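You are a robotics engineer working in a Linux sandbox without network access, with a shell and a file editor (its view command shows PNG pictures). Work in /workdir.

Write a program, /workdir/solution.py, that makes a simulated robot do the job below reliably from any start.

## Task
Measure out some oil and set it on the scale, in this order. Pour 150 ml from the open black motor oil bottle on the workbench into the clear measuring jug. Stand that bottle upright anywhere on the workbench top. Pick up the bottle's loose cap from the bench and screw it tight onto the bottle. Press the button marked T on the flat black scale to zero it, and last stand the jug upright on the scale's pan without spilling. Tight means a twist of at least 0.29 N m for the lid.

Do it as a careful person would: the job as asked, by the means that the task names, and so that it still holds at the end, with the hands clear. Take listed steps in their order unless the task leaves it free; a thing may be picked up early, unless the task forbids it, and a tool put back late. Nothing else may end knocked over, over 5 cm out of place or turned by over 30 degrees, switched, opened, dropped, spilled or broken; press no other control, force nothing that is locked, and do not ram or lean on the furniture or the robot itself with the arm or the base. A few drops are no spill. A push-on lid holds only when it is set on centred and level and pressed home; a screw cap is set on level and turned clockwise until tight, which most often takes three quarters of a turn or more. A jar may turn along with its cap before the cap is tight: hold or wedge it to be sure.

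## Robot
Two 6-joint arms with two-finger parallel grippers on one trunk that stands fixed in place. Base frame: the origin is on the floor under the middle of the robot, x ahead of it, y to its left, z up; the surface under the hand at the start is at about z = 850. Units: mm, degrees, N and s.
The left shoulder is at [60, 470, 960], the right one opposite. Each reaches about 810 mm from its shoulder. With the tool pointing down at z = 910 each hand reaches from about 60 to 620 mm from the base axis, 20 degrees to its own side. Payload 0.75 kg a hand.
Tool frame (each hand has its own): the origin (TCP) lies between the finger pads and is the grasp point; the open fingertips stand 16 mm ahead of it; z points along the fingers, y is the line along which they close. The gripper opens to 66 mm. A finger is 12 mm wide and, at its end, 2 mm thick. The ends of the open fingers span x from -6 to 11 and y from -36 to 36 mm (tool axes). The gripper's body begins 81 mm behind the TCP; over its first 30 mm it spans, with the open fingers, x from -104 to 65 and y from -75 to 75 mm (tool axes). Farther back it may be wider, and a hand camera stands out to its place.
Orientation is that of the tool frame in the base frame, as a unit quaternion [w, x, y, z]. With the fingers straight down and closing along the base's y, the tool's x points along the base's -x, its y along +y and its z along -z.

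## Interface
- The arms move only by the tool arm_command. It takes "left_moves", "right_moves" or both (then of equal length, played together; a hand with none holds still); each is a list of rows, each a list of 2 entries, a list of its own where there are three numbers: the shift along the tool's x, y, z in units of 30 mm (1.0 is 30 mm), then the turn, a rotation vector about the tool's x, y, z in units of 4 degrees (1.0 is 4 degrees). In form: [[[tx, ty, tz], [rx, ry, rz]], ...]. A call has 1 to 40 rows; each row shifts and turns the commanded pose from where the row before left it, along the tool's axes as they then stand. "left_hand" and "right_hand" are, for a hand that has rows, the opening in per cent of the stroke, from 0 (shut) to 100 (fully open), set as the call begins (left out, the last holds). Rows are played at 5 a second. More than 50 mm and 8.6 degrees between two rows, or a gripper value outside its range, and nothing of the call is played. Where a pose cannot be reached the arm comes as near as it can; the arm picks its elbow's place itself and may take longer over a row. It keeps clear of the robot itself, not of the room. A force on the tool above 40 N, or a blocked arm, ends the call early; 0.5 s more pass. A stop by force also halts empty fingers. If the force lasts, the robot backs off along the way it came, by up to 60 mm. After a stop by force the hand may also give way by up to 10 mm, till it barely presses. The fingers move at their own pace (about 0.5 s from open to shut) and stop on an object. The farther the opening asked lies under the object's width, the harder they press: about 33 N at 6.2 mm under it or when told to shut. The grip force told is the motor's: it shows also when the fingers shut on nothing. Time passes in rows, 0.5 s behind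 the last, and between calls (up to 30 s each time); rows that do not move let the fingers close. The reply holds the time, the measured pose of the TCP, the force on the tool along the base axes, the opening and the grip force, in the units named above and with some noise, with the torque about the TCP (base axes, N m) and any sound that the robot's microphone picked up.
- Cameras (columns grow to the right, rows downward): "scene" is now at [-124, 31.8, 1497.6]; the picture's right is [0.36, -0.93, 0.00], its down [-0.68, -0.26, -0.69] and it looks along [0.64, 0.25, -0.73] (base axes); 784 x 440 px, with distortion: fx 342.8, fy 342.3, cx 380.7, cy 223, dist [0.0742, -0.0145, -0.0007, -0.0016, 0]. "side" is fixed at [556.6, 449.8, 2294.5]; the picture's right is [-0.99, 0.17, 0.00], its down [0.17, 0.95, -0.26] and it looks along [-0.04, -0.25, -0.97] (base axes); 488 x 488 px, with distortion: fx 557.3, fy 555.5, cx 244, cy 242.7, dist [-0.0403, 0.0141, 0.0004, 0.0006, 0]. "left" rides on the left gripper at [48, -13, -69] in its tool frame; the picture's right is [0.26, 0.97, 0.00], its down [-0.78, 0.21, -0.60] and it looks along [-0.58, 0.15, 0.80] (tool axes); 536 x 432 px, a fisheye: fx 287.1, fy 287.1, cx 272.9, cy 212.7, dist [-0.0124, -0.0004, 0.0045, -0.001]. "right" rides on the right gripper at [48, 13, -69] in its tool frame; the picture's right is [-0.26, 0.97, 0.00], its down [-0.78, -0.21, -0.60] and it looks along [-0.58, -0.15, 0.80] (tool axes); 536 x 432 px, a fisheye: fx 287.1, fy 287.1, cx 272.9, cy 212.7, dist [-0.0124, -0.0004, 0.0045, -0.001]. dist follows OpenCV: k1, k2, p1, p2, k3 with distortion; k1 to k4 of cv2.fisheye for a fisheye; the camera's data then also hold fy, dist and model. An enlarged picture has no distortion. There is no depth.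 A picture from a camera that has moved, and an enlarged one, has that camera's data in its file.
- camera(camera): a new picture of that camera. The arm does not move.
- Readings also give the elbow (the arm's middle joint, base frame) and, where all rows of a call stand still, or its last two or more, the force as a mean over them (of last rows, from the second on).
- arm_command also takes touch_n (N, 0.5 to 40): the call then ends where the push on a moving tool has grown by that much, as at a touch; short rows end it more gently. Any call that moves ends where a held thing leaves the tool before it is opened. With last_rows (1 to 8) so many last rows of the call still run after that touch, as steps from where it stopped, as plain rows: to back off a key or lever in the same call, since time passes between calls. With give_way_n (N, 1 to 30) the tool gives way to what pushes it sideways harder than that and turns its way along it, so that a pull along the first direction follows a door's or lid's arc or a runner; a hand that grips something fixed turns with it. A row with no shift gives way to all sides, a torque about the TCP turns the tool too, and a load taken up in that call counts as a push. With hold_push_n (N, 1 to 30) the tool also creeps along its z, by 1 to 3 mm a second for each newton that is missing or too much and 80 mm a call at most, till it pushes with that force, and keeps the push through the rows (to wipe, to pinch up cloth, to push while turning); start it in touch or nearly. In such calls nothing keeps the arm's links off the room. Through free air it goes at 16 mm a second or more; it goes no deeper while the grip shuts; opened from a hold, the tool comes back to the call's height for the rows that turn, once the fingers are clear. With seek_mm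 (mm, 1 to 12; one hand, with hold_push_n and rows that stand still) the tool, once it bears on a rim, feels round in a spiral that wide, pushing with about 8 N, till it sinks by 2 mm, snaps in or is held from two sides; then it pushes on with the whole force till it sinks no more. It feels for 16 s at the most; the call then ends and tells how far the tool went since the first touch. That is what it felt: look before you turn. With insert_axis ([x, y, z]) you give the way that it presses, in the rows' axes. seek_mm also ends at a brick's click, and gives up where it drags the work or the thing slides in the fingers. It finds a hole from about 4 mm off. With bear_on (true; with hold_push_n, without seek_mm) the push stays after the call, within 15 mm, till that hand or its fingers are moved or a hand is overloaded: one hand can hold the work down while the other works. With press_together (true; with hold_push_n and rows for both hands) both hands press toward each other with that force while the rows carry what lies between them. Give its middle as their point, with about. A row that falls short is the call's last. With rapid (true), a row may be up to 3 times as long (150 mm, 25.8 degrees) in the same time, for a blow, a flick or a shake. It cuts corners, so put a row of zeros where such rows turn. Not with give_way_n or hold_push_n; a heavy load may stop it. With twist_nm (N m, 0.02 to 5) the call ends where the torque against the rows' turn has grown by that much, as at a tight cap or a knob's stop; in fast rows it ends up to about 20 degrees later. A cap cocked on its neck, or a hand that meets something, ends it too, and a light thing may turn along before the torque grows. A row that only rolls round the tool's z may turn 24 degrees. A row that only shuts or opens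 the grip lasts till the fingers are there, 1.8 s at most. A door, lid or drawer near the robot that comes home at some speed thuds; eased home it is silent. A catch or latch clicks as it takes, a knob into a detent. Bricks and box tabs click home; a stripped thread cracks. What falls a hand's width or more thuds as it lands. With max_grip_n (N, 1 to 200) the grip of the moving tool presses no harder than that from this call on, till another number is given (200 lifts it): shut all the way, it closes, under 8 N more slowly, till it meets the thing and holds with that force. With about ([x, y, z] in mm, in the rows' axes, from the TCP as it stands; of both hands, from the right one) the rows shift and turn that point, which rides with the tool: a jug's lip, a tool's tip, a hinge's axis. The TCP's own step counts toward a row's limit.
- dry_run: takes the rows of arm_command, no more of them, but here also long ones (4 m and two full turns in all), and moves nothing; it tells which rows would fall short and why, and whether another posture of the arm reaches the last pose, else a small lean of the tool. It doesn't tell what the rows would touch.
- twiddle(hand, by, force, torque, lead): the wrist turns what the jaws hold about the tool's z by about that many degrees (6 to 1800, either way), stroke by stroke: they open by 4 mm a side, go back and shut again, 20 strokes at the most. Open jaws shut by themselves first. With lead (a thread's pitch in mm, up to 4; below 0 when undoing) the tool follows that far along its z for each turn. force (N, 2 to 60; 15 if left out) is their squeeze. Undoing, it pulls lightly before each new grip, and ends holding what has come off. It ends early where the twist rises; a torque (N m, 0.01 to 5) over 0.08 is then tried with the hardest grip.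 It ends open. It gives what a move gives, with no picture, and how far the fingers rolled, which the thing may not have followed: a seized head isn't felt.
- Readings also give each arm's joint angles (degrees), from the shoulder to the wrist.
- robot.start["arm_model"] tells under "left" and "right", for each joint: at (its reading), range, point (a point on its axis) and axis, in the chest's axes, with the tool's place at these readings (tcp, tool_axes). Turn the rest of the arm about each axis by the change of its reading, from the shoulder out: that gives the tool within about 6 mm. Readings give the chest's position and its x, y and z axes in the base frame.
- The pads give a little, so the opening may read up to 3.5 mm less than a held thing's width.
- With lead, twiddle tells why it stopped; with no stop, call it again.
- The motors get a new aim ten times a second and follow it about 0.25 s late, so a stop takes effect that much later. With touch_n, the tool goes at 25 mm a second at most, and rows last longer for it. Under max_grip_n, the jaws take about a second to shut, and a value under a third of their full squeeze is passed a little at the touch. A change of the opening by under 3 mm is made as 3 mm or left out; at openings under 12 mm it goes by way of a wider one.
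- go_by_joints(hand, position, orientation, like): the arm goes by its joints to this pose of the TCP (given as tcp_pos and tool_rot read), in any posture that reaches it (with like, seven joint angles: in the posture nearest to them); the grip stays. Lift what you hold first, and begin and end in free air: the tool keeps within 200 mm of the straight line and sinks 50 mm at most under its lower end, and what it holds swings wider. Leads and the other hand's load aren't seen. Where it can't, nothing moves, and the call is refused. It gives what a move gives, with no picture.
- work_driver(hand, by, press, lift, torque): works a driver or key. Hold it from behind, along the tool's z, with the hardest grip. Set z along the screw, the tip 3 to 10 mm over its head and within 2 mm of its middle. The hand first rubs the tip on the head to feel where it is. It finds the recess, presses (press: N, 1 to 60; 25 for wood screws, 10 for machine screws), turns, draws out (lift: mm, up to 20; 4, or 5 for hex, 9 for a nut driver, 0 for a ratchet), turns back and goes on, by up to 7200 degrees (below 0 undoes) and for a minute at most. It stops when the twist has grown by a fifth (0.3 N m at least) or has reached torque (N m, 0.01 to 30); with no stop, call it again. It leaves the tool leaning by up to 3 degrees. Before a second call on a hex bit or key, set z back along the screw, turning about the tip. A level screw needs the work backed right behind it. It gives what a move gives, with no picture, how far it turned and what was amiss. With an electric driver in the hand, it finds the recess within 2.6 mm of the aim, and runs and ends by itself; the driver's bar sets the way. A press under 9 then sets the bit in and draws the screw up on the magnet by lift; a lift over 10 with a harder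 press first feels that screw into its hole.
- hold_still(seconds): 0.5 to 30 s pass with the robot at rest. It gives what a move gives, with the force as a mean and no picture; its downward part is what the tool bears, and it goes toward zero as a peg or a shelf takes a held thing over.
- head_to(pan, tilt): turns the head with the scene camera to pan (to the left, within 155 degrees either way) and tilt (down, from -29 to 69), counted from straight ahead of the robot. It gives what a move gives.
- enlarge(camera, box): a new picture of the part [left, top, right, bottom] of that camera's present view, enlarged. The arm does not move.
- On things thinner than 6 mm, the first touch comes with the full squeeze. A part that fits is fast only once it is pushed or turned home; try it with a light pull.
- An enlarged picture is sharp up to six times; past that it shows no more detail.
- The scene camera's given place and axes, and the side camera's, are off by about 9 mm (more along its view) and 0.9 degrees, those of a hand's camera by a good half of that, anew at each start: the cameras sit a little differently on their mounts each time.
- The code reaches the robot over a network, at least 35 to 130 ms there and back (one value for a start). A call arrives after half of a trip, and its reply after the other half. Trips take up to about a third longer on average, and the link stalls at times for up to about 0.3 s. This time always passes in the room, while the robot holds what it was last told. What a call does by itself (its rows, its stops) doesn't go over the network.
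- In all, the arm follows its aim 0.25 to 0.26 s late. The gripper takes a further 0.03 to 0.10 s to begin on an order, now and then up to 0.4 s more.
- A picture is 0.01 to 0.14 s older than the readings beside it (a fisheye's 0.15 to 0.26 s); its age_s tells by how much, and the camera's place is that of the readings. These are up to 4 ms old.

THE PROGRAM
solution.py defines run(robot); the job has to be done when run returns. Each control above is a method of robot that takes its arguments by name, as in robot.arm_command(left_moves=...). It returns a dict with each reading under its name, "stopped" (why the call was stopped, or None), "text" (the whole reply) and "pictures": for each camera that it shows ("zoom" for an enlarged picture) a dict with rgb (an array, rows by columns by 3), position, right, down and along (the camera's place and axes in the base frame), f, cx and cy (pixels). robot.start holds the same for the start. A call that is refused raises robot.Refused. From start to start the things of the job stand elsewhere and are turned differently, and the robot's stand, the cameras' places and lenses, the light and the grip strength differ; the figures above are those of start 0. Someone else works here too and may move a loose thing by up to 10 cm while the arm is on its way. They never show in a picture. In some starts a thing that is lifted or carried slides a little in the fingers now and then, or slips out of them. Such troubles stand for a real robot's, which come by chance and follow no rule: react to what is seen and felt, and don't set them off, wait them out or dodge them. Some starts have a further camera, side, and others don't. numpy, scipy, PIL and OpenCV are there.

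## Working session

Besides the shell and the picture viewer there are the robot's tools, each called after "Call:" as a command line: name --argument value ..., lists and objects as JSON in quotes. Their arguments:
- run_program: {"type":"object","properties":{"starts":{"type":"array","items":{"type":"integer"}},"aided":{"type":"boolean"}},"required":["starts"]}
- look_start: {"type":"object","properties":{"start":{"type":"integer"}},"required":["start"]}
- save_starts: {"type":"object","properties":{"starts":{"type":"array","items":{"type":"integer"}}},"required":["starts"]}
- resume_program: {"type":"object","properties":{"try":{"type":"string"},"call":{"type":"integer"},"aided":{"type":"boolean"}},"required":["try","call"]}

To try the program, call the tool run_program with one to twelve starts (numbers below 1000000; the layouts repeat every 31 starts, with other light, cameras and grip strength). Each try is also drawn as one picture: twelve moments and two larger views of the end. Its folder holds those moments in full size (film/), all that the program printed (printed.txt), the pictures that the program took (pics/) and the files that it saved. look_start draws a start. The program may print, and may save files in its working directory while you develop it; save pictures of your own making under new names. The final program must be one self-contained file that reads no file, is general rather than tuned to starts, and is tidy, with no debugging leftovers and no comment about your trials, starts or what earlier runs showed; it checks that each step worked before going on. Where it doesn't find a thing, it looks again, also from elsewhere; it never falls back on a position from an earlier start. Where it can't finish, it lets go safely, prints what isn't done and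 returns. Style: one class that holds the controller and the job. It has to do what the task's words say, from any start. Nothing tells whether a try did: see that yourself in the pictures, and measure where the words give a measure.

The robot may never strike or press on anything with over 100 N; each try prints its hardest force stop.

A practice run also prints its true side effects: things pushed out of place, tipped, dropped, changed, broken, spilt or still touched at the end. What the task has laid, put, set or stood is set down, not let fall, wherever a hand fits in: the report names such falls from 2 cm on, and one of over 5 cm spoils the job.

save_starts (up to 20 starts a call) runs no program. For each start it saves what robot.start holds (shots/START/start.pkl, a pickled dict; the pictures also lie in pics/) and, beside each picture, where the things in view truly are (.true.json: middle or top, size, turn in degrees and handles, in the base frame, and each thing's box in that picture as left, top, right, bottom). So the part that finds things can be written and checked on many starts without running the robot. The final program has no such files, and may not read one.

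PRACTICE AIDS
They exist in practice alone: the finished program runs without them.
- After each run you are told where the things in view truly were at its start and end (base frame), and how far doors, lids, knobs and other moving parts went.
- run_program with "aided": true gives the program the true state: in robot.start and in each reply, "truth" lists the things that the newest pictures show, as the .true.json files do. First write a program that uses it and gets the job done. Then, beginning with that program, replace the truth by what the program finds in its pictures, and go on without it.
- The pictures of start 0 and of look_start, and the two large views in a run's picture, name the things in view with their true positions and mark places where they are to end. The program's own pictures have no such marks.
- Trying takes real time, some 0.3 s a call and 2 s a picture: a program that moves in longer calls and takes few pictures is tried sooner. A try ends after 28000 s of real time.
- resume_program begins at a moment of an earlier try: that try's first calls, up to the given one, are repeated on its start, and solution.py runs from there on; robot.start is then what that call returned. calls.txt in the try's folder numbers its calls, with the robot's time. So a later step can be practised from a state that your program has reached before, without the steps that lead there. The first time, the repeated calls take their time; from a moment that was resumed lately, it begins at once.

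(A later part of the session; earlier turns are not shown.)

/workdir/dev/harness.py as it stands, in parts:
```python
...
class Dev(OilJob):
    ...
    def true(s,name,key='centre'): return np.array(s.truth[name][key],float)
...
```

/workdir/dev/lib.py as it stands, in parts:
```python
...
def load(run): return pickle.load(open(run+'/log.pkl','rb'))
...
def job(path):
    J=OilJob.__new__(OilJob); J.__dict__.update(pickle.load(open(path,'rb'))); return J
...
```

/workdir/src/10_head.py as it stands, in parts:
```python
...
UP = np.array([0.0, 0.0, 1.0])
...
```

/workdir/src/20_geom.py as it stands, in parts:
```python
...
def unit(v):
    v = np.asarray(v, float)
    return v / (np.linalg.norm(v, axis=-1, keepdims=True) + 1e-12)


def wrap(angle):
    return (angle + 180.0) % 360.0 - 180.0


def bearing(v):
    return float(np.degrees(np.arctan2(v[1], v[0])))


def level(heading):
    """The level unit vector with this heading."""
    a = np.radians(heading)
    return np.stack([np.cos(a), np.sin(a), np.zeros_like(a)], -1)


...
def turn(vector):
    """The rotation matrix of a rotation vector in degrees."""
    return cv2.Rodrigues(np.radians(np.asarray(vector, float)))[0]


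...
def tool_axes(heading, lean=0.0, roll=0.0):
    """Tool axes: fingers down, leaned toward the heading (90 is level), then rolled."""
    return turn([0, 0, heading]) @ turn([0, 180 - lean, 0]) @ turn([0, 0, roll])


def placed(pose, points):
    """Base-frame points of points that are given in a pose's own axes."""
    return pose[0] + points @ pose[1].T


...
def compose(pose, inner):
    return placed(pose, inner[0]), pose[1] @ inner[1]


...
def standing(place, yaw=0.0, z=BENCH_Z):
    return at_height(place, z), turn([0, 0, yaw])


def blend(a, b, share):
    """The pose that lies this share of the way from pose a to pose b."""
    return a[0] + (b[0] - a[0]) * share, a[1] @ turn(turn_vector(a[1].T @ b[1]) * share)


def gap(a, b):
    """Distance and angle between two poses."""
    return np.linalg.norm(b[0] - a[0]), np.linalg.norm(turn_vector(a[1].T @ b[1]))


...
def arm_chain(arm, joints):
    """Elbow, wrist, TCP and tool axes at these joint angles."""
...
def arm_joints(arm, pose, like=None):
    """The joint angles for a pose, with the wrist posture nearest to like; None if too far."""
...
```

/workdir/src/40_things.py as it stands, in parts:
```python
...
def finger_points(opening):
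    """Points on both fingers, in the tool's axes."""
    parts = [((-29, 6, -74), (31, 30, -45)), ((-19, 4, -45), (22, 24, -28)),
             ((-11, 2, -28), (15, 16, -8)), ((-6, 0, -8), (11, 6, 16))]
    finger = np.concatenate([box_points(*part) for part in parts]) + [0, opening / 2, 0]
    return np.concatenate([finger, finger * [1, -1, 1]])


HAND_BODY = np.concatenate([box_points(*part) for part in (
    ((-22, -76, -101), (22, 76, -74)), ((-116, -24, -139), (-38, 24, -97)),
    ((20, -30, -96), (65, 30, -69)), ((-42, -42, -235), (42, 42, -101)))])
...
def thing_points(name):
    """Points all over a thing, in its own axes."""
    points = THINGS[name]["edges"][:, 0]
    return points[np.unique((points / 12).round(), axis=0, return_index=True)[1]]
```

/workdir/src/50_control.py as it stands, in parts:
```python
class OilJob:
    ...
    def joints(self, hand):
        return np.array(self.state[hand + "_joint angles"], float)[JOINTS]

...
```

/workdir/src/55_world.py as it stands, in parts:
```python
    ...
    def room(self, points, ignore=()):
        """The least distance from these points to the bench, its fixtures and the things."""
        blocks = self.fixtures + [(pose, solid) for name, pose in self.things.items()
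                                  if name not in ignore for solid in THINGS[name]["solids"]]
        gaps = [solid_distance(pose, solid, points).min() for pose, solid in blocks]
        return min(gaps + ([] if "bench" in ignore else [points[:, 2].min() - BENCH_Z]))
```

```bash
cd /workdir && cat src/50_control.py src/55_world.py dev/harness.py dev/e8.py dev/lib.py dev/mk.sh dev/o.sh
```

```text
class OilJob:
    """The robot's controller and the job."""

    def __init__(self, robot):
        self.robot = robot
        self.state = dict(robot.start)
        self.arms = {hand: arm_of(robot.start, hand) for hand in HANDS}
        self.errors = {hand: np.zeros(17) for hand in HANDS}
        self.head_error = np.zeros(6)
        self.matched = []
        self.overview = self.tiles = self.grid = self.chart = self.chart_error = None
        self.strip, self.fixtures, self.things = None, [], {}

    # ------------------------------------------------------------ readings and moves

    def call(self, name, **arguments):
        reply = getattr(self.robot, name)(**arguments)
        self.state.update(reply)
        return reply

    def joints(self, hand):
        return np.array(self.state[hand + "_joint angles"], float)[JOINTS]

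    def read_pose(self, hand):
        w, x, y, z = self.state[hand + "_tool_rot"]
        return (np.array(self.state[hand + "_tcp_pos"], float),
                Rotation.from_quat([x, y, z, w]).as_matrix())

    def pose(self, hand):
        """Where the tool truly is."""
        return corrected(self.arms[hand], self.joints(hand), self.errors[hand],
                         self.read_pose(hand))

    def aim(self, hand, pose, like):
        """The read pose and joint angles at which the tool truly has this pose."""
        arm, errors = self.arms[hand], self.errors[hand]
        joints = arm_joints(arm, relative(arm_foot(arm, errors), pose), like)
        if joints is None:
            raise RuntimeError(f"a pose is out of the {hand} arm's reach")
        joints = joints - errors[:6]
        return arm_chain(arm, joints)[2:], joints

    def rows_through(self, hand, poses, speed, spin):
        """Rows that take the tool through true poses, at mm and degrees a second."""
        rows, like = [], self.joints(hand)
        here, read = self.pose(hand), self.read_pose(hand)
        for pose in poses:
            distance, angle = gap(here, pose)
            count = int(max(1, np.ceil(5 * distance / speed), np.ceil(5 * angle / spin)))
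            for i in range(1, count + 1):
                goal, like = self.aim(hand, blend(here, pose, i / count), like)
                rows.append([(read[1].T @ (goal[0] - read[0]) / 30).tolist(),
                             (turn_vector(read[1].T @ goal[1]) / 4).tolist()])
                read = goal
            here = pose
        return rows

    def play(self, hand, rows, **options):
        """Play rows; returns why they were stopped, or None."""
        for first in range(0, len(rows), 40):
            reply = self.call("arm_command", **{hand + "_moves": rows[first:first + 40]}, **options)
            if reply["stopped"]:
                return reply["stopped"]
        return None

    def move(self, hand, *poses, speed=120.0, spin=30.0, **options):
        return self.play(hand, self.rows_through(hand, poses, speed, spin), **options)

    def settle(self, hand, pose, within=1.0, tries=5):
        """Take up what the joints' friction has left of a move."""
        for _ in range(tries):
            distance, angle = gap(self.pose(hand), pose)
            if distance < within and angle < 0.5 * within:
                return
            if self.move(hand, pose, speed=60.0):
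                return

    def go(self, hand, *poses, within=2.5, **pace):
        """Move through free air and come to rest at the last pose."""
        stopped = self.move(hand, *poses, **pace)
        if stopped:
            raise RuntimeError(f"the {hand} arm was stopped on its way: {stopped}")
        self.settle(hand, poses[-1], within)

    def swing(self, hand, pose):
        """Go to a pose by the joints, high over the bench, into the unflipped wrist posture."""
        (position, axes), joints = self.aim(hand, pose, None)
        x, y, z, w = Rotation.from_matrix(axes).as_quat().tolist()
        reply = self.call("go_by_joints", hand=hand, position=position.tolist(),
                          orientation=[w, x, y, z], like=np.insert(joints, 2, 0.0).tolist())
        if reply["stopped"]:
            raise RuntimeError(f"the {hand} arm was stopped on its way: {reply['stopped']}")

    def grip(self, hand, opening, rows=4, **options):
        """Set the opening in mm; returns the opening that the fingers got to."""
        self.play(hand, [STILL] * rows, **{hand + "_hand": min(100.0, opening / 0.66)}, **options)
        return self.state[hand + "_opening"]

    def polar_pose(self, hand, outward, radius, z, heading=0.0, lean=0.0, roll=0.0):
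        """A pose given from the shoulder; angles count toward the arm's own side."""
        shoulder = self.arms[hand]["shoulder"]
        side = np.sign(shoulder[1])
        return (at_height(shoulder + level(side * outward) * radius, z),
                tool_axes(side * (outward + heading), lean, side * roll))

    def park(self, hand):
        self.swing(hand, self.polar_pose(hand, 35, 260, BENCH_Z + 350))

    # ------------------------------------------------------------ pictures

    def look(self):
        """A new overview from the head camera."""
        self.overview = camera_of(self.call("camera", camera="scene")["pictures"]["scene"])
        return shifted(self.overview, self.head_error)

    def enlarge_raw(self, pixel, half):
        rows, columns = self.overview["rgb"].shape[:2]
        wide = half * columns / rows
        u, v = np.clip(pixel[0], wide, columns - wide), np.clip(pixel[1], half, rows - half)
        box = [int(round(x)) for x in (u - wide, v - half, u + wide, v + half)]
        return camera_of(self.call("enlarge", camera="scene", box=box)["pictures"]["zoom"])

    def enlarge(self, points, margin=10):
        """An enlarged picture from the head camera that holds these points."""
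        uv = project(shifted(self.overview, self.head_error), np.reshape(points, (-1, 3)))
        low, high = uv.min(0), uv.max(0)
        rows, columns = self.overview["rgb"].shape[:2]
        half = max((high - low) * [rows / columns, 1]) / 2 + margin
        half = np.clip(half, rows / 12, rows / 2)
        return shifted(self.enlarge_raw((low + high) / 2, half), self.head_error)

    def hand_picture(self, hand):
        self.call("hold_still", seconds=0.5)
        return camera_of(self.call("camera", camera=hand)["pictures"][hand])

    def hand_view(self, hand, raw):
        return hand_camera(self.arms[hand], self.joints(hand), self.errors[hand], raw)

    # ------------------------------------------------------------ calibration

    def chart_bench(self):
        """Photograph the blue strip of the bench and keep the pattern of its paint."""
        coarse = level_grid((150, 800), (-700, 800), BENCH_Z, 5.0)
        image, seen = drape([self.look()], coarse)
        blue = blueness(blur(image, 1.0))
        paint = (blue > 0.4 * np.percentile(blue[seen], 90)) & seen
        paint = cv2.morphologyEx(paint.astype(np.uint8), cv2.MORPH_OPEN, disc(13))
        if paint.sum() < 2000:
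            raise RuntimeError("the workbench is not in view")
        middle = np.median(coarse[paint > 0][:, 0])
        self.tiles = [self.enlarge_raw(project(self.overview, [middle, y, BENCH_Z]), 66)
                      for y in (330, 100, -130, -360, -590, 560)]
        self.grid = level_grid((middle - 220, middle + 220), (-720, 720), BENCH_Z)
        self.draw_chart()

    def draw_chart(self):
        tiles = [shifted(tile, self.head_error) for tile in self.tiles]
        self.chart = paint_pattern(*drape(tiles, self.grid))[0]
        self.chart_error = self.head_error.copy()

    def match_picture(self, hand, raw):
        """Match a hand picture to the bench's chart and keep the matches for the calibration."""
        cam = self.hand_view(hand, raw)
        near = np.abs(self.grid[0, :, 1] - cam["p"][1]) < 520
        found = register(cam, self.grid[:, near], np.ascontiguousarray(self.chart[:, near]))
        if found is None:
            return False
        sights, targets = found
        head = shifted(self.overview, self.chart_error)
        self.matched.append({"hand": hand, "joints": self.joints(hand), "cam": raw,
                             "sights": sights, "head": unit(targets - head["p"]) @ head["R"],
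                             "weights": match_weights(cam, sights, targets)})
        return True

    def match_misfit(self, match, head_error, errors):
        head = shifted(self.overview, head_error)
        cam = hand_camera(self.arms[match["hand"]], match["joints"], errors, match["cam"])
        targets = meet_level(head["p"], match["head"] @ head["R"].T, BENCH_Z)
        return match["weights"] @ bench_misfit(cam, match["sights"], targets)

    def solve_calibration(self):
        """Fit the head camera's, the joints' and the mounts' errors to all matches."""
        arm_spread = [0.8, 0.8, 0.8, 2.5, 2, 2.5, 4, 4, 3, 0.3, 0.3, 5, 5, 6, 0.4, 0.4, 0.4]
        spread = np.r_[9, 9, 9, 0.7, 0.7, 0.7, arm_spread, arm_spread]
        place = {"left": np.s_[6:23], "right": np.s_[23:40]}

        def parts(x):
            return [self.match_misfit(m, x[:6], x[place[m["hand"]]]) for m in self.matched]

        x = np.r_[self.head_error, self.errors["left"], self.errors["right"]]
        while self.matched:
            x = least_squares(lambda x: np.concatenate(parts(x) + [x / spread]), x,
                              x_scale=spread, max_nfev=12).x
            badness = [np.sqrt(np.mean(part ** 2)) for part in parts(x)]
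            if max(badness) < 2.0:
                break
            del self.matched[int(np.argmax(badness))]
        self.head_error = x[:6]
        self.errors = {hand: x[place[hand]] for hand in HANDS}

    def calibrate(self):
        """Let both hand cameras see the bench from several postures, high above the things."""
        self.call("head_to", pan=6.0, tilt=47.0)
        for hand in HANDS:
            self.park(hand)
        self.chart_bench()
        postures = [(-35, 350, 0, 0, 0), (-35, 370, 0, 0, 85), (-30, 400, 0, 0, -85),
                    (-50, 470, -10, 25, 0), (-25, 330, -55, 35, 0), (-35, 520, 0, 80, 150),
                    (-5, 400, 0, 10, 140), (-45, 430, 35, 35, -120), (-15, 450, -35, 70, -140)]
        for hand in HANDS:
            for outward, radius, heading, lean, roll in postures:
                z = BENCH_Z + 290 + 0.7 * lean
                self.swing(hand, self.polar_pose(hand, outward, radius, z, heading, lean, roll))
                self.match_picture(hand, self.hand_picture(hand))
            self.park(hand)
        self.solve_calibration()
        for hand in HANDS:
            if sum(match["hand"] == hand for match in self.matched) < 4:
                raise RuntimeError(f"the {hand} hand camera could not be matched to the bench")
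        self.draw_chart()

    # ------------------------------------------------------------ the things on the bench

    def survey_bench(self):
        """Find the front and back of the blue strip, the clutter behind it and the vice."""
        cam = self.look()
        grid = level_grid((100, 850), (-450, 900), BENCH_Z, 3.0)
        image, seen = drape([cam], grid)
        blue = blueness(blur(image, 1.0))
        share = ((blue > 0.4 * np.percentile(blue[seen], 90)) & seen).mean(1)
        rows = cv2.connectedComponents((share > 0.5 * share.max()).astype(np.uint8)[None])[1][0]
        xs = grid[rows == np.bincount(rows[rows > 0]).argmax(), 0, 0]
        back = float(xs.max())
        self.strip = (max(float(xs.min()) + 20, back - 300), back)
        self.fixtures = [(standing([back, 0]), (15, 900, 2000, 0, 75, 0)),
                         (standing([back, 0]), (150, 900, 2000, 0, 450, 0))]
        red = (redness(image)[..., 0] > 0.2) & seen & (grid[..., 0] < back)
        red = cv2.morphologyEx(red.astype(np.uint8), cv2.MORPH_OPEN, disc(3))
        count, labels, stats, _ = cv2.connectedComponentsWithStats(red)
        for label in range(1, count):
            if stats[label, cv2.CC_STAT_AREA] > 1000:
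                spots = grid[labels == label]
                edge = spots[:, 1].min()
                far = spots[spots[:, 1] < edge + 25, 0].max()
                self.fixtures += [(standing([far, edge + 200]), (-170, 5, 200, 0, 22, 0)),
                                  (standing([far, edge + 200]), (-330, 5, 175, 0, 95, 0))]

    def zoom_on(self, name, pose, margin=6):
        return self.enlarge(placed(pose, thing_points(name)), margin)

    def locate(self, name, cam, guess, span=15.0):
        """The pose of a standing thing near a guess, and the share of its outline that fits."""
        x, y, z = guess[0]
        thing = THINGS[name]
        for pose in search(cam, thing, (x - span, x + span), (y - span, y + span), 1.5, 1, z):
            return fit_outline([cam], thing, pose, [10, 10, 0, 0, 0, 10 * (thing["period"] > 1)],
                               (5, 3, 2, 1.2))
        return guess, 0.0

    def find_with_head(self, name):
        x_range = (self.strip[0] - 10, self.strip[1] + 40)
        guesses = search(self.look(), THINGS[name], x_range, (-520, 700), 5.0, 4)
        return [self.locate(name, self.zoom_on(name, guess, 12), guess) for guess in guesses]

    def find_with_hand(self, name, hand, outward):
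        self.swing(hand, self.polar_pose(hand, outward, 400, BENCH_Z + 290))
        cam = self.hand_view(hand, self.hand_picture(hand))
        self.park(hand)
        x_range, y = (self.strip[0] - 10, self.strip[1] + 40), cam["p"][1]
        guesses = search(cam, THINGS[name], x_range, (y - 250, y + 250), 4.0, 4)
        return [self.locate(name, cam, guess) for guess in guesses]

    def find(self, name):
        """Find a thing on the bench, from the head and failing that from the hands."""
        looks = [lambda: self.find_with_head(name)] * 2
        looks += [lambda h=hand, o=outward: self.find_with_hand(name, h, o)
                  for hand in HANDS for outward in (-50, -20, 10)]
        for look in looks:
            pose, share = max(look(), key=lambda fit: fit[1], default=(None, 0.0))
            if share >= THINGS[name]["enough"]:
                self.things[name] = pose
                return pose
        raise RuntimeError(f"the {name} was not found")

    def room(self, points, ignore=()):
        """The least distance from these points to the bench, its fixtures and the things."""
        blocks = self.fixtures + [(pose, solid) for name, pose in self.things.items()
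                                  if name not in ignore for solid in THINGS[name]["solids"]]
        gaps = [solid_distance(pose, solid, points).min() for pose, solid in blocks]
        return min(gaps + ([] if "bench" in ignore else [points[:, 2].min() - BENCH_Z]))


import sys, pickle, time, traceback
np.set_printoptions(suppress=True, precision=1, linewidth=200)
class Dev(OilJob):
    def __init__(s, robot, saved=None):
        s.log=[]; s.truth={}; s.n=0; s.tag=''
        if saved is None: OilJob.__init__(s, robot)
        else:
            s.__dict__.update(saved); s.robot=robot; s.state.update(robot.start); s.log=[]; s.n=0
        s.see(robot.start)
    def see(s,r):
        for t in r.get('truth',[]) or []: s.truth[t['name']]=t
    def call(s, name, **kw):
        r=OilJob.call(s,name,**kw); s.n+=1; s.see(r)
        if r.get('pictures'): s.log.append((s.n,s.tag,{k:v for k,v in s.state.items() if k not in('pictures','truth','arm_model')},r['pictures'],dict(s.truth),s.head_error.copy(),dict(s.errors)))
        known=('time_s','left_','right_','chest','head pan','taken')
        ex=[l for l in r['text'].split('\n') if not l.startswith(known) and 'joints allow' not in l and 'of its own' not in l]
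        hs=[h for h in HANDS if h+'_moves' in kw or kw.get('hand')==h]
        for h in hs:
            p,R=s.pose(h); o={k:v for k,v in kw.items() if k not in('left_moves','right_moves','position','orientation','like','hand')}
            print(f"#{s.n} t={s.state['time_s']} {name} {h[0]} n={len(kw.get(h+'_moves',[]))} {o or ''} p={p} q={s.joints(h)} F={s.state[h+'_contact_force']} M={s.state[h+'_moment']} o={s.state[h+'_opening']} g={s.state[h+'_grasp_force']}")
        if ex or r.get('stopped'): print(f'#{s.n}   TEXT',ex,r.get('stopped'))
        return r
    def snapshot(s,name):
        pickle.dump({k:v for k,v in s.__dict__.items() if k not in('robot','log')},open(name+'.pkl','wb')); print('SNAP',name,'at call',s.n)
    def true(s,name,key='centre'): return np.array(s.truth[name][key],float)
    def tell(s,*names):
        s.look()
        for n in names: print('TRUTH',{k:v for k,v in s.truth[n].items() if k not in('size',)})
def harness(robot, body, saved=None):
    out=sys.stdout; sys.stdout=open('out.txt','w')
    d=Dev(robot, saved and pickle.load(open(saved,'rb')))
    try: body(d)
    except Exception: traceback.print_exc(file=sys.stdout); print('EXCEPTION',file=out)
    finally:
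        pickle.dump(d.log,open('log.pkl','wb')); sys.stdout.flush(); sys.stdout=out
def body(d):
    d.strip,d.fixtures,d.things=None,[],{}
    d.survey_bench(); print(d.strip,d.fixtures)
    for k in('bottle','jug','cap'): print(k,d.find(k)[0],bearing(d.things[k][1][:,0]))
    h='left'; B=d.things['bottle']; Jg=d.things['jug']; sh=d.arms[h]['shoulder']
    hd=bearing(B[1][:,0]); hd=hd if abs(wrap(hd-bearing(B[0]-sh)))<90 else wrap(hd+180)
    A=tool_axes(hd,90); G=(B[0]+UP*95,A); print('hd',hd,arm_joints(d.arms[h],G),d.room(placed(G,HAND_BODY)))
    back=-level(hd)*4
    d.swing(h,(G[0]+UP*230+back,tool_axes(hd,110))); d.go(h,(G[0]+UP*150+back,A))
    for z in (70,):
        d.go(h,(G[0]+UP*z+back,A),within=1.5); d.tag='pre'; raw=d.hand_picture(h); print(d.match_picture(h,raw))
        p,s=fit_outline([d.hand_view(h,raw)],THINGS['bottle'],B,[10,10,0,0,0,10],(5,3,2,1.2)); print('HAND',local(B,p[0]),turn_vector(B[1].T@p[1]),s)
    d.move(h,(G[0]+UP*35+back,A),speed=50); d.move(h,G,speed=50); d.settle(h,G)
    d.hand_picture(h); d.call('hold_still',seconds=1); print(d.state['left_mean force'])
    d.grip(h,0,6); d.tell('motor oil bottle'); inhand=relative(d.pose(h),standing(B[0],hd))
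    d.go(h,(G[0]+UP*20,A)); d.tell('motor oil bottle'); d.call('hold_still',seconds=1); print(d.state['left_mean force'])
    d.go(h,(G[0]+UP*80,A)); d.tell('motor oil bottle')
    def check():
        P=compose(d.pose(h),inhand); d.tag='held'; cam=d.zoom_on('bottle',P); p,s=fit_outline([cam],THINGS['bottle'],P,[5,5,5,3,3,3],(8,5,3,2,1.2)); print('HELD',local(P,p[0]),turn_vector(P[1].T@p[1]),s)
    check()
    d.inhand=inhand; d.snapshot('lifted')
    inv=relative(inhand,(np.zeros(3),np.eye(3))); ph=-40
    def pourpose(t):
        R=turn([0,0,ph])@turn([t,0,0]); lip=Jg[0]+level(ph+90)*(25+max(0,55-t)*1.6)+UP*(182+max(0,55-t)*1.2)
        return compose((lip-R@[0,-16.6,210],R),inv)
    d.go(h,pourpose(0),speed=80,spin=20); check()
    for t in (20,40,55,60): d.go(h,pourpose(t),speed=60,spin=12); check(); d.tell('motor oil bottle')
    d.snapshot('tilted')
    for t in np.arange(61,82,1.):
        d.move(h,pourpose(t),speed=60,spin=12); P=compose(d.pose(h),inhand); d.tag='pour %.1f'%np.degrees(np.arccos(P[1][2,2])); d.enlarge([Jg[0]-UP*50,Jg[0]+UP*270]); d.call('hold_still',seconds=1.5)
    d.move(h,pourpose(50),spin=25); d.tag='after'; d.zoom_on('jug',Jg); d.call('hold_still',seconds=3); d.zoom_on('jug',Jg)
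def run(robot): harness(robot, body, '/workdir/runs/013_start3/cal.pkl')
import pickle, glob, sys, time
exec(''.join(open(f).read() for f in sorted(glob.glob('/workdir/src/[1-4]*.py'))))
np.set_printoptions(suppress=True,precision=2,linewidth=200)
def load(run): return pickle.load(open(run+'/log.pkl','rb'))
def scene_cam(e,key=None):
    p=e[3]; return shifted(camera_of(p.get('zoom',p.get('scene'))),e[5])
def ring(c,r,z,n=72): return at_height(c,z)+level(np.arange(n)*360/n)*r
def draw(im,cam,P,col=(0,255,0),s=1,dots=True):
    uv=(project(cam,np.reshape(P,(-1,3)))+0.5)*s-0.5
    for u,v in uv:
        if abs(u)<1e4 and abs(v)<1e4: cv2.circle(im,(int(u*16),int(v*16)),14,col,-1,cv2.LINE_AA,4)
def big(cam,s=1,gamma=1.0):
    im=(255*(cam['rgb']/255.)**gamma).astype(np.uint8)
    return cv2.resize(im,None,fx=s,fy=s,interpolation=cv2.INTER_CUBIC)
def sheet(ims,cols,out='/workdir/view/a.png',scale=1):
    h=max(i.shape[0] for i in ims); w=max(i.shape[1] for i in ims); rows=(len(ims)+cols-1)//cols
    M=np.zeros((rows*h,cols*w,3),np.uint8)
    for k,i in enumerate(ims): M[(k//cols)*h:(k//cols)*h+i.shape[0],(k%cols)*w:(k%cols)*w+i.shape[1]]=i if i.ndim==3 else i[...,None]
    if scale!=1: M=cv2.resize(M,None,fx=scale,fy=scale,interpolation=cv2.INTER_AREA)
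    cv2.imwrite(out,M[...,::-1])
def show(im,cam,thing,pose,s=1,col=(0,255,0)):
    pts=seen_outline(cam,thing['edges'],pose)[0]; draw(im,cam,placed(pose,pts),col,s)
def crop(im,uv,h):
    u,v=int(uv[0]),int(uv[1]); P=cv2.copyMakeBorder(im,h,h,h,h,cv2.BORDER_CONSTANT)
    u=min(max(u,0),im.shape[1]); v=min(max(v,0),im.shape[0]); return P[v:v+2*h,u:u+2*h]
exec(open('/workdir/src/50_control.py').read())
def job(path):
    J=OilJob.__new__(OilJob); J.__dict__.update(pickle.load(open(path,'rb'))); return J
def plane(cam,pose,ur,vr,step=0.4,gamma=0.6,grid=20):
    U,V=np.meshgrid(np.arange(*ur,step),np.arange(vr[1],vr[0],-step)); im=drape([cam],placed(pose,np.stack([U,0*U,V],-1)))[0]
    im=(255*(im.clip(0,255)/255)**gamma).astype(np.uint8).copy(); o=im.copy()
    for u in range(-400,400,grid):
        x=int((u-ur[0])/step); y=int((vr[1]-u)/step)
        cv2.line(o,(x,0),(x,2000),(0,255,0),1); cv2.line(o,(0,y),(2000,y),(0,255,0),1); cv2.putText(im,str(u),(x,10),0,0.35,(255,0,0)); cv2.putText(im,str(u),(0,y),0,0.35,(255,0,0))
    return cv2.addWeighted(im,0.75,o,0.25,0)
#!/bin/bash
cd /workdir; cat "$@" > solution.py; python3 -m py_compile solution.py && echo built
#!/bin/bash
# compact view of out.txt
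sed -e "s/'name': '[a-z ]*', //; s/arm_command //; s/go_by_joints/gbj/" /workdir/runs/$1/out.txt | cut -c1-${2:-200}
```

```bash
cd /workdir && cat > dev/p1.py <<'E'
exec(open('dev/lib.py').read())
J=job('runs/013_start3/cal.pkl'); arm=J.arms['left']; print(arm)
q0=J.joints('left'); print(q0)
for z,lean in((1175,110),(1095,90),(1120,100),(1095,100),(1045,90),(1150,105)):
    G=(np.array([443.7,528,z]),tool_axes(-8.5,lean)); q1=arm_joints(arm,G); 
    P=np.array([arm_chain(arm,q0+(q1-q0)*s)[2] for s in np.linspace(0,1,21)])
    d=unit(P[-1]-P[0]); dev=np.linalg.norm(np.cross(P-P[0],d),axis=1).max()
    print(z,lean,q1,dev,P[:,2].min()-min(P[0,2],P[-1,2]))
E
python3 dev/p1.py; grep -n "gbj\|go_by" runs/014_start3/out.txt | head; dev/o.sh 014_start3 | tail -42 | cut -c1-180 | head -30
```

```text
{'shoulder': array([ 60. , 469.9, 959.9]), 'upper': np.float64(305.8450751606114), 'fore': np.float64(299.98589966863443), 'tool': np.float64(199.80580572145539), 'crank': np.float64(11.22385197280434), 'sense': array([-1.,  1.,  1., -1.,  1., -1.]), 'range': array([[-175.,  175.],
       [-104.,   70.],
       [   2.,  178.],
       [-175.,  175.],
       [-105.,  126.],
       [-175.,  175.]])}
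[-35.  -12.   76.4   0.  116.7   0.1]
1175 110 [-23.44 -18.77 140.2  -35.09 -59.86  31.46] 163.5115931803937 -27.93769246753527
1095 90 [-25.22 -19.31 143.3  -50.05 -46.4   39.46] 162.09934112812184 0.0
1120 100 [-24.75 -17.37 143.93 -40.6  -56.08  32.06] 164.34164573974832 0.0
1095 100 [-24.75 -13.2  146.38 -38.04 -61.2   27.15] 168.88818316289158 -1.441986273674047
1045 90 [-25.22 -10.75 148.12 -42.21 -55.72  27.06] 168.39192326734724 0.0
1150 105 [-24.19 -18.59 141.94 -38.19 -57.54  32.32] 163.41524701388778 -10.5854419395705
14:#17 t=120.9 go_by_joints l n=0  p=[ 448.   530.4 1165.9] q=[-24.8 -26.9 126.2  82.7  33.5 -88.6] F=[10.9, 7.2, 4.1] M=[0.02, 0.06, -0.47] o=66.0 g=0.1
#84   TEXT ['left hand out of reach, approached as far as the arm can: row 1 (row 1: joint 6 at its end (1 is at the shoulder); short by 8.0 mm and 6.0 degrees)'] None
HELD [-1.1 -0.5  3.3] [ 0.1 -0.2  1.9] 0.7291808378719302
TRUTH {'centre': [489.0, 309.0, 1027.0], 'yaw': -46.0, 'tilt': 38, 'foot_top_z': [914.0, 1140.0]}
SNAP tilted at call 86
#87 t=188.9 l n=11  p=[ 495.5  317.9 1013.5] q=[   6.3   -0.7  130.3  119.1   37.5 -174.8] F=[2.7, 0.0, -15.4] M=[-0.39, -0.13, -0.24] o=56.6 g=28.8
#87   TEXT ['left hand out of reach, approached as far as the arm can: row 1 (row 1: joint 6 at its end (1 is at the shoulder); short by 3.0 mm and 2.0 degrees)'] None
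#90 t=192.1 l n=11  p=[ 495.7  318.2 1014.3] q=[   6.3   -1.   130.1  118.3   37.  -174.6] F=[3.3, 0.5, -15.0] M=[-0.45, -0.11, -0.24] o=56.6 g=29.4
#90   TEXT ['left hand out of reach, approached as far as the arm can: row 1 (row 1: joint 6 at its end (1 is at the shoulder); short by 3.0 mm and 2.0 degrees)'] None
#93 t=195.4 l n=11  p=[ 496.   318.2 1014.9] q=[   6.4   -1.1  130.   118.3   36.6 -174.6] F=[1.7, 2.3, -13.8] M=[-0.47, -0.09, -0.26] o=56.6 g=29.0
#93   TEXT ['left hand out of reach, approached as far as the arm can: row 1 (row 1: joint 6 at its end (1 is at the shoulder); short by 4.0 mm and 2.0 degrees)'] None
#96 t=198.6 l n=12  p=[ 496.5  318.4 1016.3] q=[   6.3   -1.2  129.9  118.    36.7 -174.8] F=[6.5, -3.0, -10.9] M=[0.07, 0.3, 0.44] o=56.6 g=29.5
#96   TEXT ['left hand out of reach, approached as far as the arm can: row 1 (row 1: joint 6 at its end (1 is at the shoulder); short by 3.0 mm and 2.0 degrees)'] None
#99 t=202.3 l n=12  p=[ 495.2  318.4 1017.1] q=[   6.3   -1.5  129.7  116.8   36.3 -174.6] F=[1.3, -0.7, -15.3] M=[-0.19, 0.03, 0.03] o=56.6 g=29.3
#99   TEXT ['left hand out of reach, approached as far as the arm can: row 4 (row 4: joint 6 at its end (1 is at the shoulder); short by 3.0 mm and 2.0 degrees)'] None
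#102 t=207.7 l n=12  p=[ 495.2  319.3 1027.1] q=[   6.5   -3.1  128.9  113.7   34.5 -174.9] F=[2.4, -0.8, -14.0] M=[-0.08, 0.12, 0.15] o=56.6 g=29.0
#105 t=210.9 l n=11  p=[ 495.6  319.9 1028.8] q=[   6.4   -3.3  128.7  113.2   34.2 -174.9] F=[1.4, 2.4, -12.4] M=[-0.18, 0.0, -0.27] o=56.6 g=29.0
#105   TEXT ['left hand out of reach, approached as far as the arm can: row 1 (row 1: joint 6 at its end (1 is at the shoulder); short by 3.0 mm and 2.0 degrees)'] None
#108 t=214.1 l n=11  p=[ 496.1  319.7 1030.8] q=[   6.4   -3.4  128.5  113.3   34.2 -174.9] F=[5.1, 1.1, -10.4] M=[-0.11, 0.06, -0.18] o=56.6 g=29.1
#108   TEXT ['left hand out of reach, approached as far as the arm can: row 1 (row 1: joint 6 at its end (1 is at the shoulder); short by 4.0 mm and 2.0 degrees)'] None
#111 t=217.2 l n=11  p=[ 496.2  320.3 1031.3] q=[   6.4   -3.6  128.4  112.5   33.7 -174.6] F=[2.0, 1.6, -15.5] M=[-0.42, -0.06, -0.26] o=56.6 g=29.0
#111   TEXT ['left hand out of reach, approached as far as the arm can: row 1 (row 1: joint 6 at its end (1 is at the shoulder); short by 3.0 mm and 2.0 degrees)'] None
#114 t=220.6 l n=12  p=[ 496.9  319.9 1033.8] q=[   6.6   -3.8  128.3  113.1   33.6 -175.6] F=[8.9, 0.3, -11.6] M=[-0.32, -0.02, -0.32] o=56.6 g=29.3
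#114   TEXT ['left hand out of reach, approached as far as the arm can: row 2 (row 2: joint 6 at its end (1 is at the shoulder); short by 3.0 mm and 2.0 degrees)'] None
#117 t=223.9 l n=12  p=[ 496.7  320.5 1034.1] q=[   6.5   -3.9  128.3  112.4   33.4 -175.5] F=[4.6, -0.5, -13.7] M=[-0.42, -0.05, -0.29] o=56.6 g=29.1
#117   TEXT ['left hand out of reach, approached as far as the arm can: row 2 (row 2: joint 6 at its end (1 is at the shoulder); short by 3.0 mm and 2.0 degrees)'] None
#120 t=227.3 l n=12  p=[ 495.6  320.3 1034.9] q=[   6.5   -4.2  128.1  111.1   33.1 -174.6] F=[2.3, -0.3, -15.2] M=[-0.41, -0.05, -0.27] o=56.6 g=28.1
#120   TEXT ['left hand out of reach, approached as far as the arm can: row 2 (row 2: joint 6 at its end (1 is at the shoulder); short by 3.0 mm and 2.0 degrees)'] None
#123 t=230.5 l n=12  p=[ 496.1  320.4 1036.1] q=[   6.6   -4.4  127.9  110.7   32.7 -174.5] F=[3.4, 1.1, -14.5] M=[-0.4, -0.03, -0.3] o=56.6 g=28.9
#123   TEXT ['left hand out of reach, approached as far as the arm can: row 1 (row 1: joint 6 at its end (1 is at the shoulder); short by 3.0 mm and 2.0 degrees)'] None
#126 t=233.9 l n=12  p=[ 496.5  320.9 1037.6] q=[   6.6   -4.5  127.7  110.4   32.6 -174.6] F=[2.8, -2.1, -12.1] M=[0.04, 0.3, 0.48] o=56.6 g=28.8
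```

```bash
cd /workdir && cat > src/57_plan.py <<'E'

    # ------------------------------------------------------------ thinking moves through

    def follow(self, hand, poses, joints):
        """The joint angles along straight moves through poses, or None where they break off."""
        arm, path = self.arms[hand], [joints]
        here = arm_chain(arm, joints)[2:]
        for pose in poses:
            distance, angle = gap(here, pose)
            count = int(max(distance / 25, angle / 8)) + 1
            for i in range(1, count + 1):
                joints = arm_joints(arm, blend(here, pose, i / count), path[-1])
                if joints is None or np.abs(joints - path[-1]).max() > 45:
                    return None
                path.append(joints)
            here = pose
        return np.array(path)

    def ease(self, hand, path):
        """How well joint angles keep from their ends and from a straight wrist; 1 is enough."""
        if path is None:
            return -9.0
        low, high = self.arms[hand]["range"].T
        return float(min((path - low).min() / 10, (high - path).min() / 10,
                         (np.abs(path[:, 4]).min() - 8) / 10, (160 - path[:, 2].max()) / 10,
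                         (path[:, 2].min() - 15) / 15))

    def swept(self, hand, path, tool_points):
        """Points of the forearm and of what rides on the tool, along joint angles."""
        parts = []
        for joints in path:
            elbow, wrist, *tool = arm_chain(self.arms[hand], joints)
            side = unit(np.cross(wrist - elbow, UP))
            under = unit(np.cross(wrist - elbow, side))
            parts += [placed(tool, tool_points)]
            parts += [np.linspace(elbow, wrist, 16) + 38 * v for v in (side, -side, under, -under)]
        return np.concatenate(parts)
E
cat > dev/p2.py <<'E'
exec(open('dev/lib.py').read())
import json
src=open('src/50_control.py').read()+open('src/55_world.py').read()+open('src/57_plan.py').read(); exec(src)
J=job('runs/013_start3/cal.pkl'); h='left'; arm=J.arms[h]
def layout(n):
    T={}
    for f in glob.glob(f'shots/{n}/pics/*.true.json'):
        j=json.load(open(f)); 
        for t in (j['things'] if isinstance(j,dict) else j): T[t['name']]=t
    return T
if __name__=='__main__':
    T=layout(0); print(T)
E
python3 dev/p2.py
```

```text
{'motor oil bottle': {'name': 'motor oil bottle', 'centre': [473.0, 503.0, 961.0], 'size': [117.0, 58.0, 223.0], 'yaw': -159.0, 'tilt': 0, 'foot_top_z': [850.0, 1073.0], 'box': [387, 193, 441, 319]}, 'measuring jug': {'name': 'measuring jug', 'centre': [404.0, 122.0, 922.0], 'size': [173.0, 120.0, 145.0], 'yaw': 29.0, 'tilt': 0, 'foot_top_z': [850.0, 995.0], 'handles': [[474.0, 161.0, 930.0]], 'box': [103, 85, 220, 219]}, 'parts scale tare button': {'name': 'parts scale tare button', 'centre': [314.0, -145.0, 869.0], 'handles': [[314.0, -145.0, 871.0]], 'moves': 'slides', 'axis': [0.0, 0.0, -1.0], 'now': -0.0, 'shut_open': [0.0, 2.0], 'box': [44, 49, 57, 64]}, 'parts scale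 pan': {'name': 'parts scale pan', 'top': [418.0, -90.0, 868.0], 'size': [146.0, 140.0], 'yaw': -90.0}, 'lid': {'name': 'lid', 'centre': [350.0, 270.0, 861.0], 'size': [40.0, 40.0, 22.0], 'yaw': -90.0, 'tilt': 0, 'foot_top_z': [850.0, 872.0], 'box': [278, 105, 306, 135]}, 'plastic tag': {'name': 'plastic tag', 'centre': [581.0, -319.0, 851.0], 'size': [68.0, 21.0, 1.0], 'yaw': -90.0, 'tilt': 0, 'foot_top_z': [850.0, 851.0]}, 'terminal clamp bolt': {'name': 'terminal clamp bolt', 'centre': [631.0, -438.0, 861.0], 'moves': 'turns', 'axis': [0.99, -0.14, 0.0], 'pivot': [626.0, -437.0, 861.0], 'now': -0.0, 'shut_open': [0.0, 720.0]}, 'battery terminal clamp': {'name': 'battery terminal clamp', 'centre': [632.0, -458.0, 859.0], 'size': [80.0, 26.0, 13.0], 'yaw': -98.0, 'tilt': 0, 'foot_top_z': [853.0, 866.0]}, 'red box flap': {'name': 'red box flap', 'centre': [627.0, -440.0, 851.0], 'size': [191.0, 67.0, 3.0], 'yaw': -90.0, 'tilt': 0, 'foot_top_z': [850.0, 853.0], 'box': [-31, 161, -18, 171]}}
```

```bash
cd /workdir && cat >> dev/p2.py <<'E'
def setup(n):
    T=layout(n); c=np.array(T['lid']['centre']); jy=T['measuring jug']['yaw']
    J.things={'cap':standing(c),'bottle':standing(T['motor oil bottle']['centre'],T['motor oil bottle']['yaw']),
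      'jug':standing(np.array(T['measuring jug']['centre'])-14*level(jy),jy),'scale':standing(c+[50,-360,0],0)}
    back=c[0]+220; J.strip=(c[0]-80,back)
    J.fixtures=[(standing([back, 0]), (15, 900, 2000, 0, 75, 0)),(standing([back, 0]), (150, 900, 2000, 0, 450, 0)),
       (standing([c[0]+46,c[1]+507]), (-170, 5, 200, 0, 22, 0)),(standing([c[0]+46,c[1]+507]), (-330, 5, 175, 0, 95, 0))]
    return T
E
cat > dev/p3.py <<'E'
__name__='x'; exec(open('dev/p2.py').read())
def grasp(lean): return (np.array([0,0,{45:128,60:120,75:105,90:95}[lean]],float),tool_axes(0,lean))
def pour_pose(jug,heading,side,t):
    R=turn([0,0,heading])@turn([side*t,0,0]); early=max(0,50-t)/50
    lip=jug+level(heading+side*90)*(25+85*early)+UP*(180+np.interp(t,[0,30,50,75],[60,50,22,0]))
    return lip-R@[0,-16.6*side,210],R
HP=np.concatenate([HAND_BODY,finger_points(66)]); BP=thing_points('bottle')
for n in range(31):
    setup(n); B=J.things['bottle']; jug=J.things['jug'][0]; out=[]; t0=time.time()
    for flip in (0,180):
      for lean in (45,60,75,90):
        yaw=bearing(B[1][:,0])+flip; G=compose(standing(B[0],yaw),grasp(lean)); pre=(G[0]+UP*110,G[1])
        for q4 in (-90,90):
            q=arm_joints(arm,pre,[0,0,0,q4])
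            if q is None: continue
            up=J.follow(h,[G,(G[0]+UP*30,G[1])],q); e=J.ease(h,up)
            if e<0.8: continue
            r=J.room(J.swept(h,up,HP),('bottle',))
            if r<10: continue
            best=(-9,)
            for hd in range(-100,41,20):
                ps=[compose(pour_pose(jug,hd,1,t),grasp(lean)) for t in (0,30,50,75,105)]
                path=J.follow(h,ps,up[-1]); e2=J.ease(h,path)
                if e2<0.8: continue
                r2=J.room(J.swept(h,path[::2],HP),('bottle',))
                best=max(best,(round(min(e2,r2/12),1),hd))
            out.append((lean,int(wrap(yaw)),int(q[3]),round(min(e,r/12),1),best))
    print(n,B[0][:2],jug[:2].round(),' '.join(f'[L{a} h{b} q{c} {d} {e}]'.replace('np.float64','') for a,b,c,d,e in out if e[0]>0.5),'' if out else 'NOGRASP')
E
time python3 dev/p3.py
```

```text
0 [473. 503.] [392. 115.] [L90 h21 q40 1.3 (1.2, 20)] 
1 [354. 557.] [327. 153.]  
2 [444. 449.] [384.  96.] [L90 h59 q-87 2.5 ((1.1), 20)] [L90 h59 q92 1.2 ((1.1), 20)] 
3 [447. 528.] [397. 197.] [L90 h-9 q-44 0.9 (0.9, -40)] 
4 [389. 433.] [460. 191.]  
5 [497. 470.] [452. 172.] [L90 h-19 q-43 1.3 ((1.2), 0)] 
6 [448. 374.] [378. 140.]  NOGRASP
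7 [503. 384.] [419. 104.]  
8 [434. 376.] [424.  52.]  
9 [462. 385.] [388. 107.]  
10 [433. 515.] [399.  92.] [L90 h65 q-89 2.3 ((1.2), 0)] [L90 h65 q90 1.5 ((1.2), 0)] 
11 [400. 443.] [332. 124.]  
12 [385. 417.] [384. 133.]  
13 [437. 499.] [352. 195.]  
14 [454. 325.] [399. 137.]  
15 [438. 382.] [380. 153.]  
16 [410. 492.] [335. 151.]  
17 [391. 330.] [394. -28.]  
18 [473. 304.] [377.  73.] [L90 h29 q-98 2.5 ((1.2), 0)] [L90 h29 q81 2.2 ((1.2), 0)] Traceback (most recent call last):
  File "/workdir/dev/p3.py", line 9, in <module>
    setup(n); B=J.things['bottle']; jug=J.things['jug'][0]; out=[]; t0=time.time()
    ~~~~~^^^
  File "<string>", line 14, in setup
KeyError: 'lid'

real	0m18.173s
user	0m18.251s
sys	0m0.120s
```

```bash
cd /workdir && sed -i "s/T=layout(n); c=np.array(T\['lid'\]\['centre'\])/T=layout(n); c=np.array(T['lid']['centre'] if 'lid' in T else [400,120,861.])/" dev/p2.py && cat > dev/p4.py <<'E'
exec(open('dev/p3.py').read().split('for n in range')[0])
setup(9); jug=J.things['jug'][0]; print(jug)
for lean in (45,60,90):
  for hd in range(-100,41,20):
    ps=[compose(pour_pose(jug,hd,1,t),grasp(lean)) for t in (0,30,50,75,105)]
    q=arm_joints(arm,ps[0]); 
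    if q is None: continue
    path=J.follow(h,ps,q)
    if path is None: print(lean,hd,q,None); continue
    print(lean,hd,path[0].round(),path[-1].round(),round(J.ease(h,path),1),[round(J.room(placed(p,HP),('bottle',))) for p in ps],[round(J.room(placed(pour_pose(jug,hd,1,t),BP),('bottle',))) for t in (0,30,50,75,105)])
E
python3 dev/p4.py
```

```text
[387.74 106.67 850.  ]
45 -100 [ 27.29  39.49  51.32  43.8   77.28 -78.16] None
45 -80 [ 25.28  24.6   76.66  43.25  57.4  -71.85] None
45 -60 [ 26.  12.  95.  39.  39. -57.] [  49.   13.  120. -143.   62.   53.] 0.5 [16, 7, -12, -17, -4] [30, 3, 3, 12, 36]
45 -40 [ 30.   2. 109.  16.  25. -22.] [  57.   15.  117. -118.   77.   38.] 1.5 [21, 7, -12, -17, -4] [30, 27, 9, 15, 36]
45 -20 [ 39.  -5. 118. -31.  28.  42.] [  62.   21.  108. -100.   94.   28.] 2.0 [21, 7, -12, -17, -4] [19, 30, 10, 17, 36]
45 0 [ 52.  -7. 119. -49.  47.  80.] [ 65.  28.  96. -88. 112.  22.] 1.4 [21, 7, -12, -17, -4] [8, 22, 10, 17, 36]
45 20 [ 63.  -2. 114. -48.  70. 101.] [ 65.  36.  81. -81. 129.  16.] -0.3 [21, 7, -12, -17, -4] [8, 22, 10, 17, 36]
45 40 [ 69.   8. 102. -42.  89. 117.] [ 63.  46.  63. -80. 147.   8.] -2.1 [21, 7, -12, -17, -8] [10, 26, 10, 17, 36]
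60 -100 [ 24.    38.59  62.42  61.79  72.47 -92.81] None
60 -80 [ 22.02  24.01  87.46  67.96  52.38 -95.09] None
60 -60 [ 23.16  11.38 106.95  77.91  32.08 -96.35] None
60 -40 [ 29.27   0.64 121.44 -80.07  -9.42  74.53] None
60 -20 [ 42.  -6. 129.  86. -19. -74.] [  60.   11.  121.   70.  -80. -148.] 1.1 [18, 5, -12, -1, 11] [19, 30, 10, 17, 36]
60 0 [ 57.  -5. 128. -78.  48. 109.] [ 66.  18. 110. -93.  99.  24.] 2.7 [18, 5, -12, -1, 11] [8, 22, 10, 17, 36]
60 20 [ 68.   2. 119. -65.  73. 117.] [ 69.  27.  95. -81. 117.  19.] 0.9 [18, 5, -12, -1, 11] [8, 22, 10, 17, 36]
60 40 [ 73.  13. 104. -53.  94. 125.] [ 68.  37.  77. -76. 136.  14.] -1.0 [17, -2, -12, -12, 1] [10, 26, 10, 17, 36]
90 -100 [ 21.  47.  72. -85. -80.  60.] [ 21.  40.  65. -87. -79. -30.] 2.3 [1, 3, 4, 32, 49] [30, -6, 0, 12, 36]
90 -80 [ 19.  34.  97. -70. -69.  44.] [ 19.  24.  92. -76. -64. -44.] 3.6 [4, 9, 10, 38, 49] [30, -6, 1, 11, 36]
90 -60 [ 21.  24. 118. -46. -61.  27.] [ 20.  11. 113. -56. -51. -61.] 4.2 [15, 16, 16, 46, 49] [30, 3, 3, 12, 36]
90 -40 [ 28.  16. 134. -14. -60.   7.] [ 27.  -1. 129. -20. -40. -89.] 2.6 [15, 16, 16, 46, 49] [30, 27, 9, 15, 36]
90 -20 [ 44.  11. 142.  26. -65. -12.] [  43.   -8.  137.   34.  -44. -130.] 1.8 [15, 16, 16, 46, 49] [19, 30, 10, 17, 36]
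90 0 [ 62.  13. 138.  65. -77. -26.] [  61.   -5.  134.   71.  -68. -152.] 2.0 [15, 16, 16, 44, 46] [8, 22, 10, 17, 36]
90 20 [ 73.  20. 126. -88.  92. 146.] [ 73.   4. 122. -88.  92.  22.] 2.9 [15, 16, 16, 31, 33] [8, 22, 10, 17, 36]
90 40 [ 77.  29. 107. -70. 108. 140.] [ 77.  17. 104. -75. 113.  19.] 1.3 [-4, -1, 3, 26, 35] [10, 26, 10, 17, 36]
```

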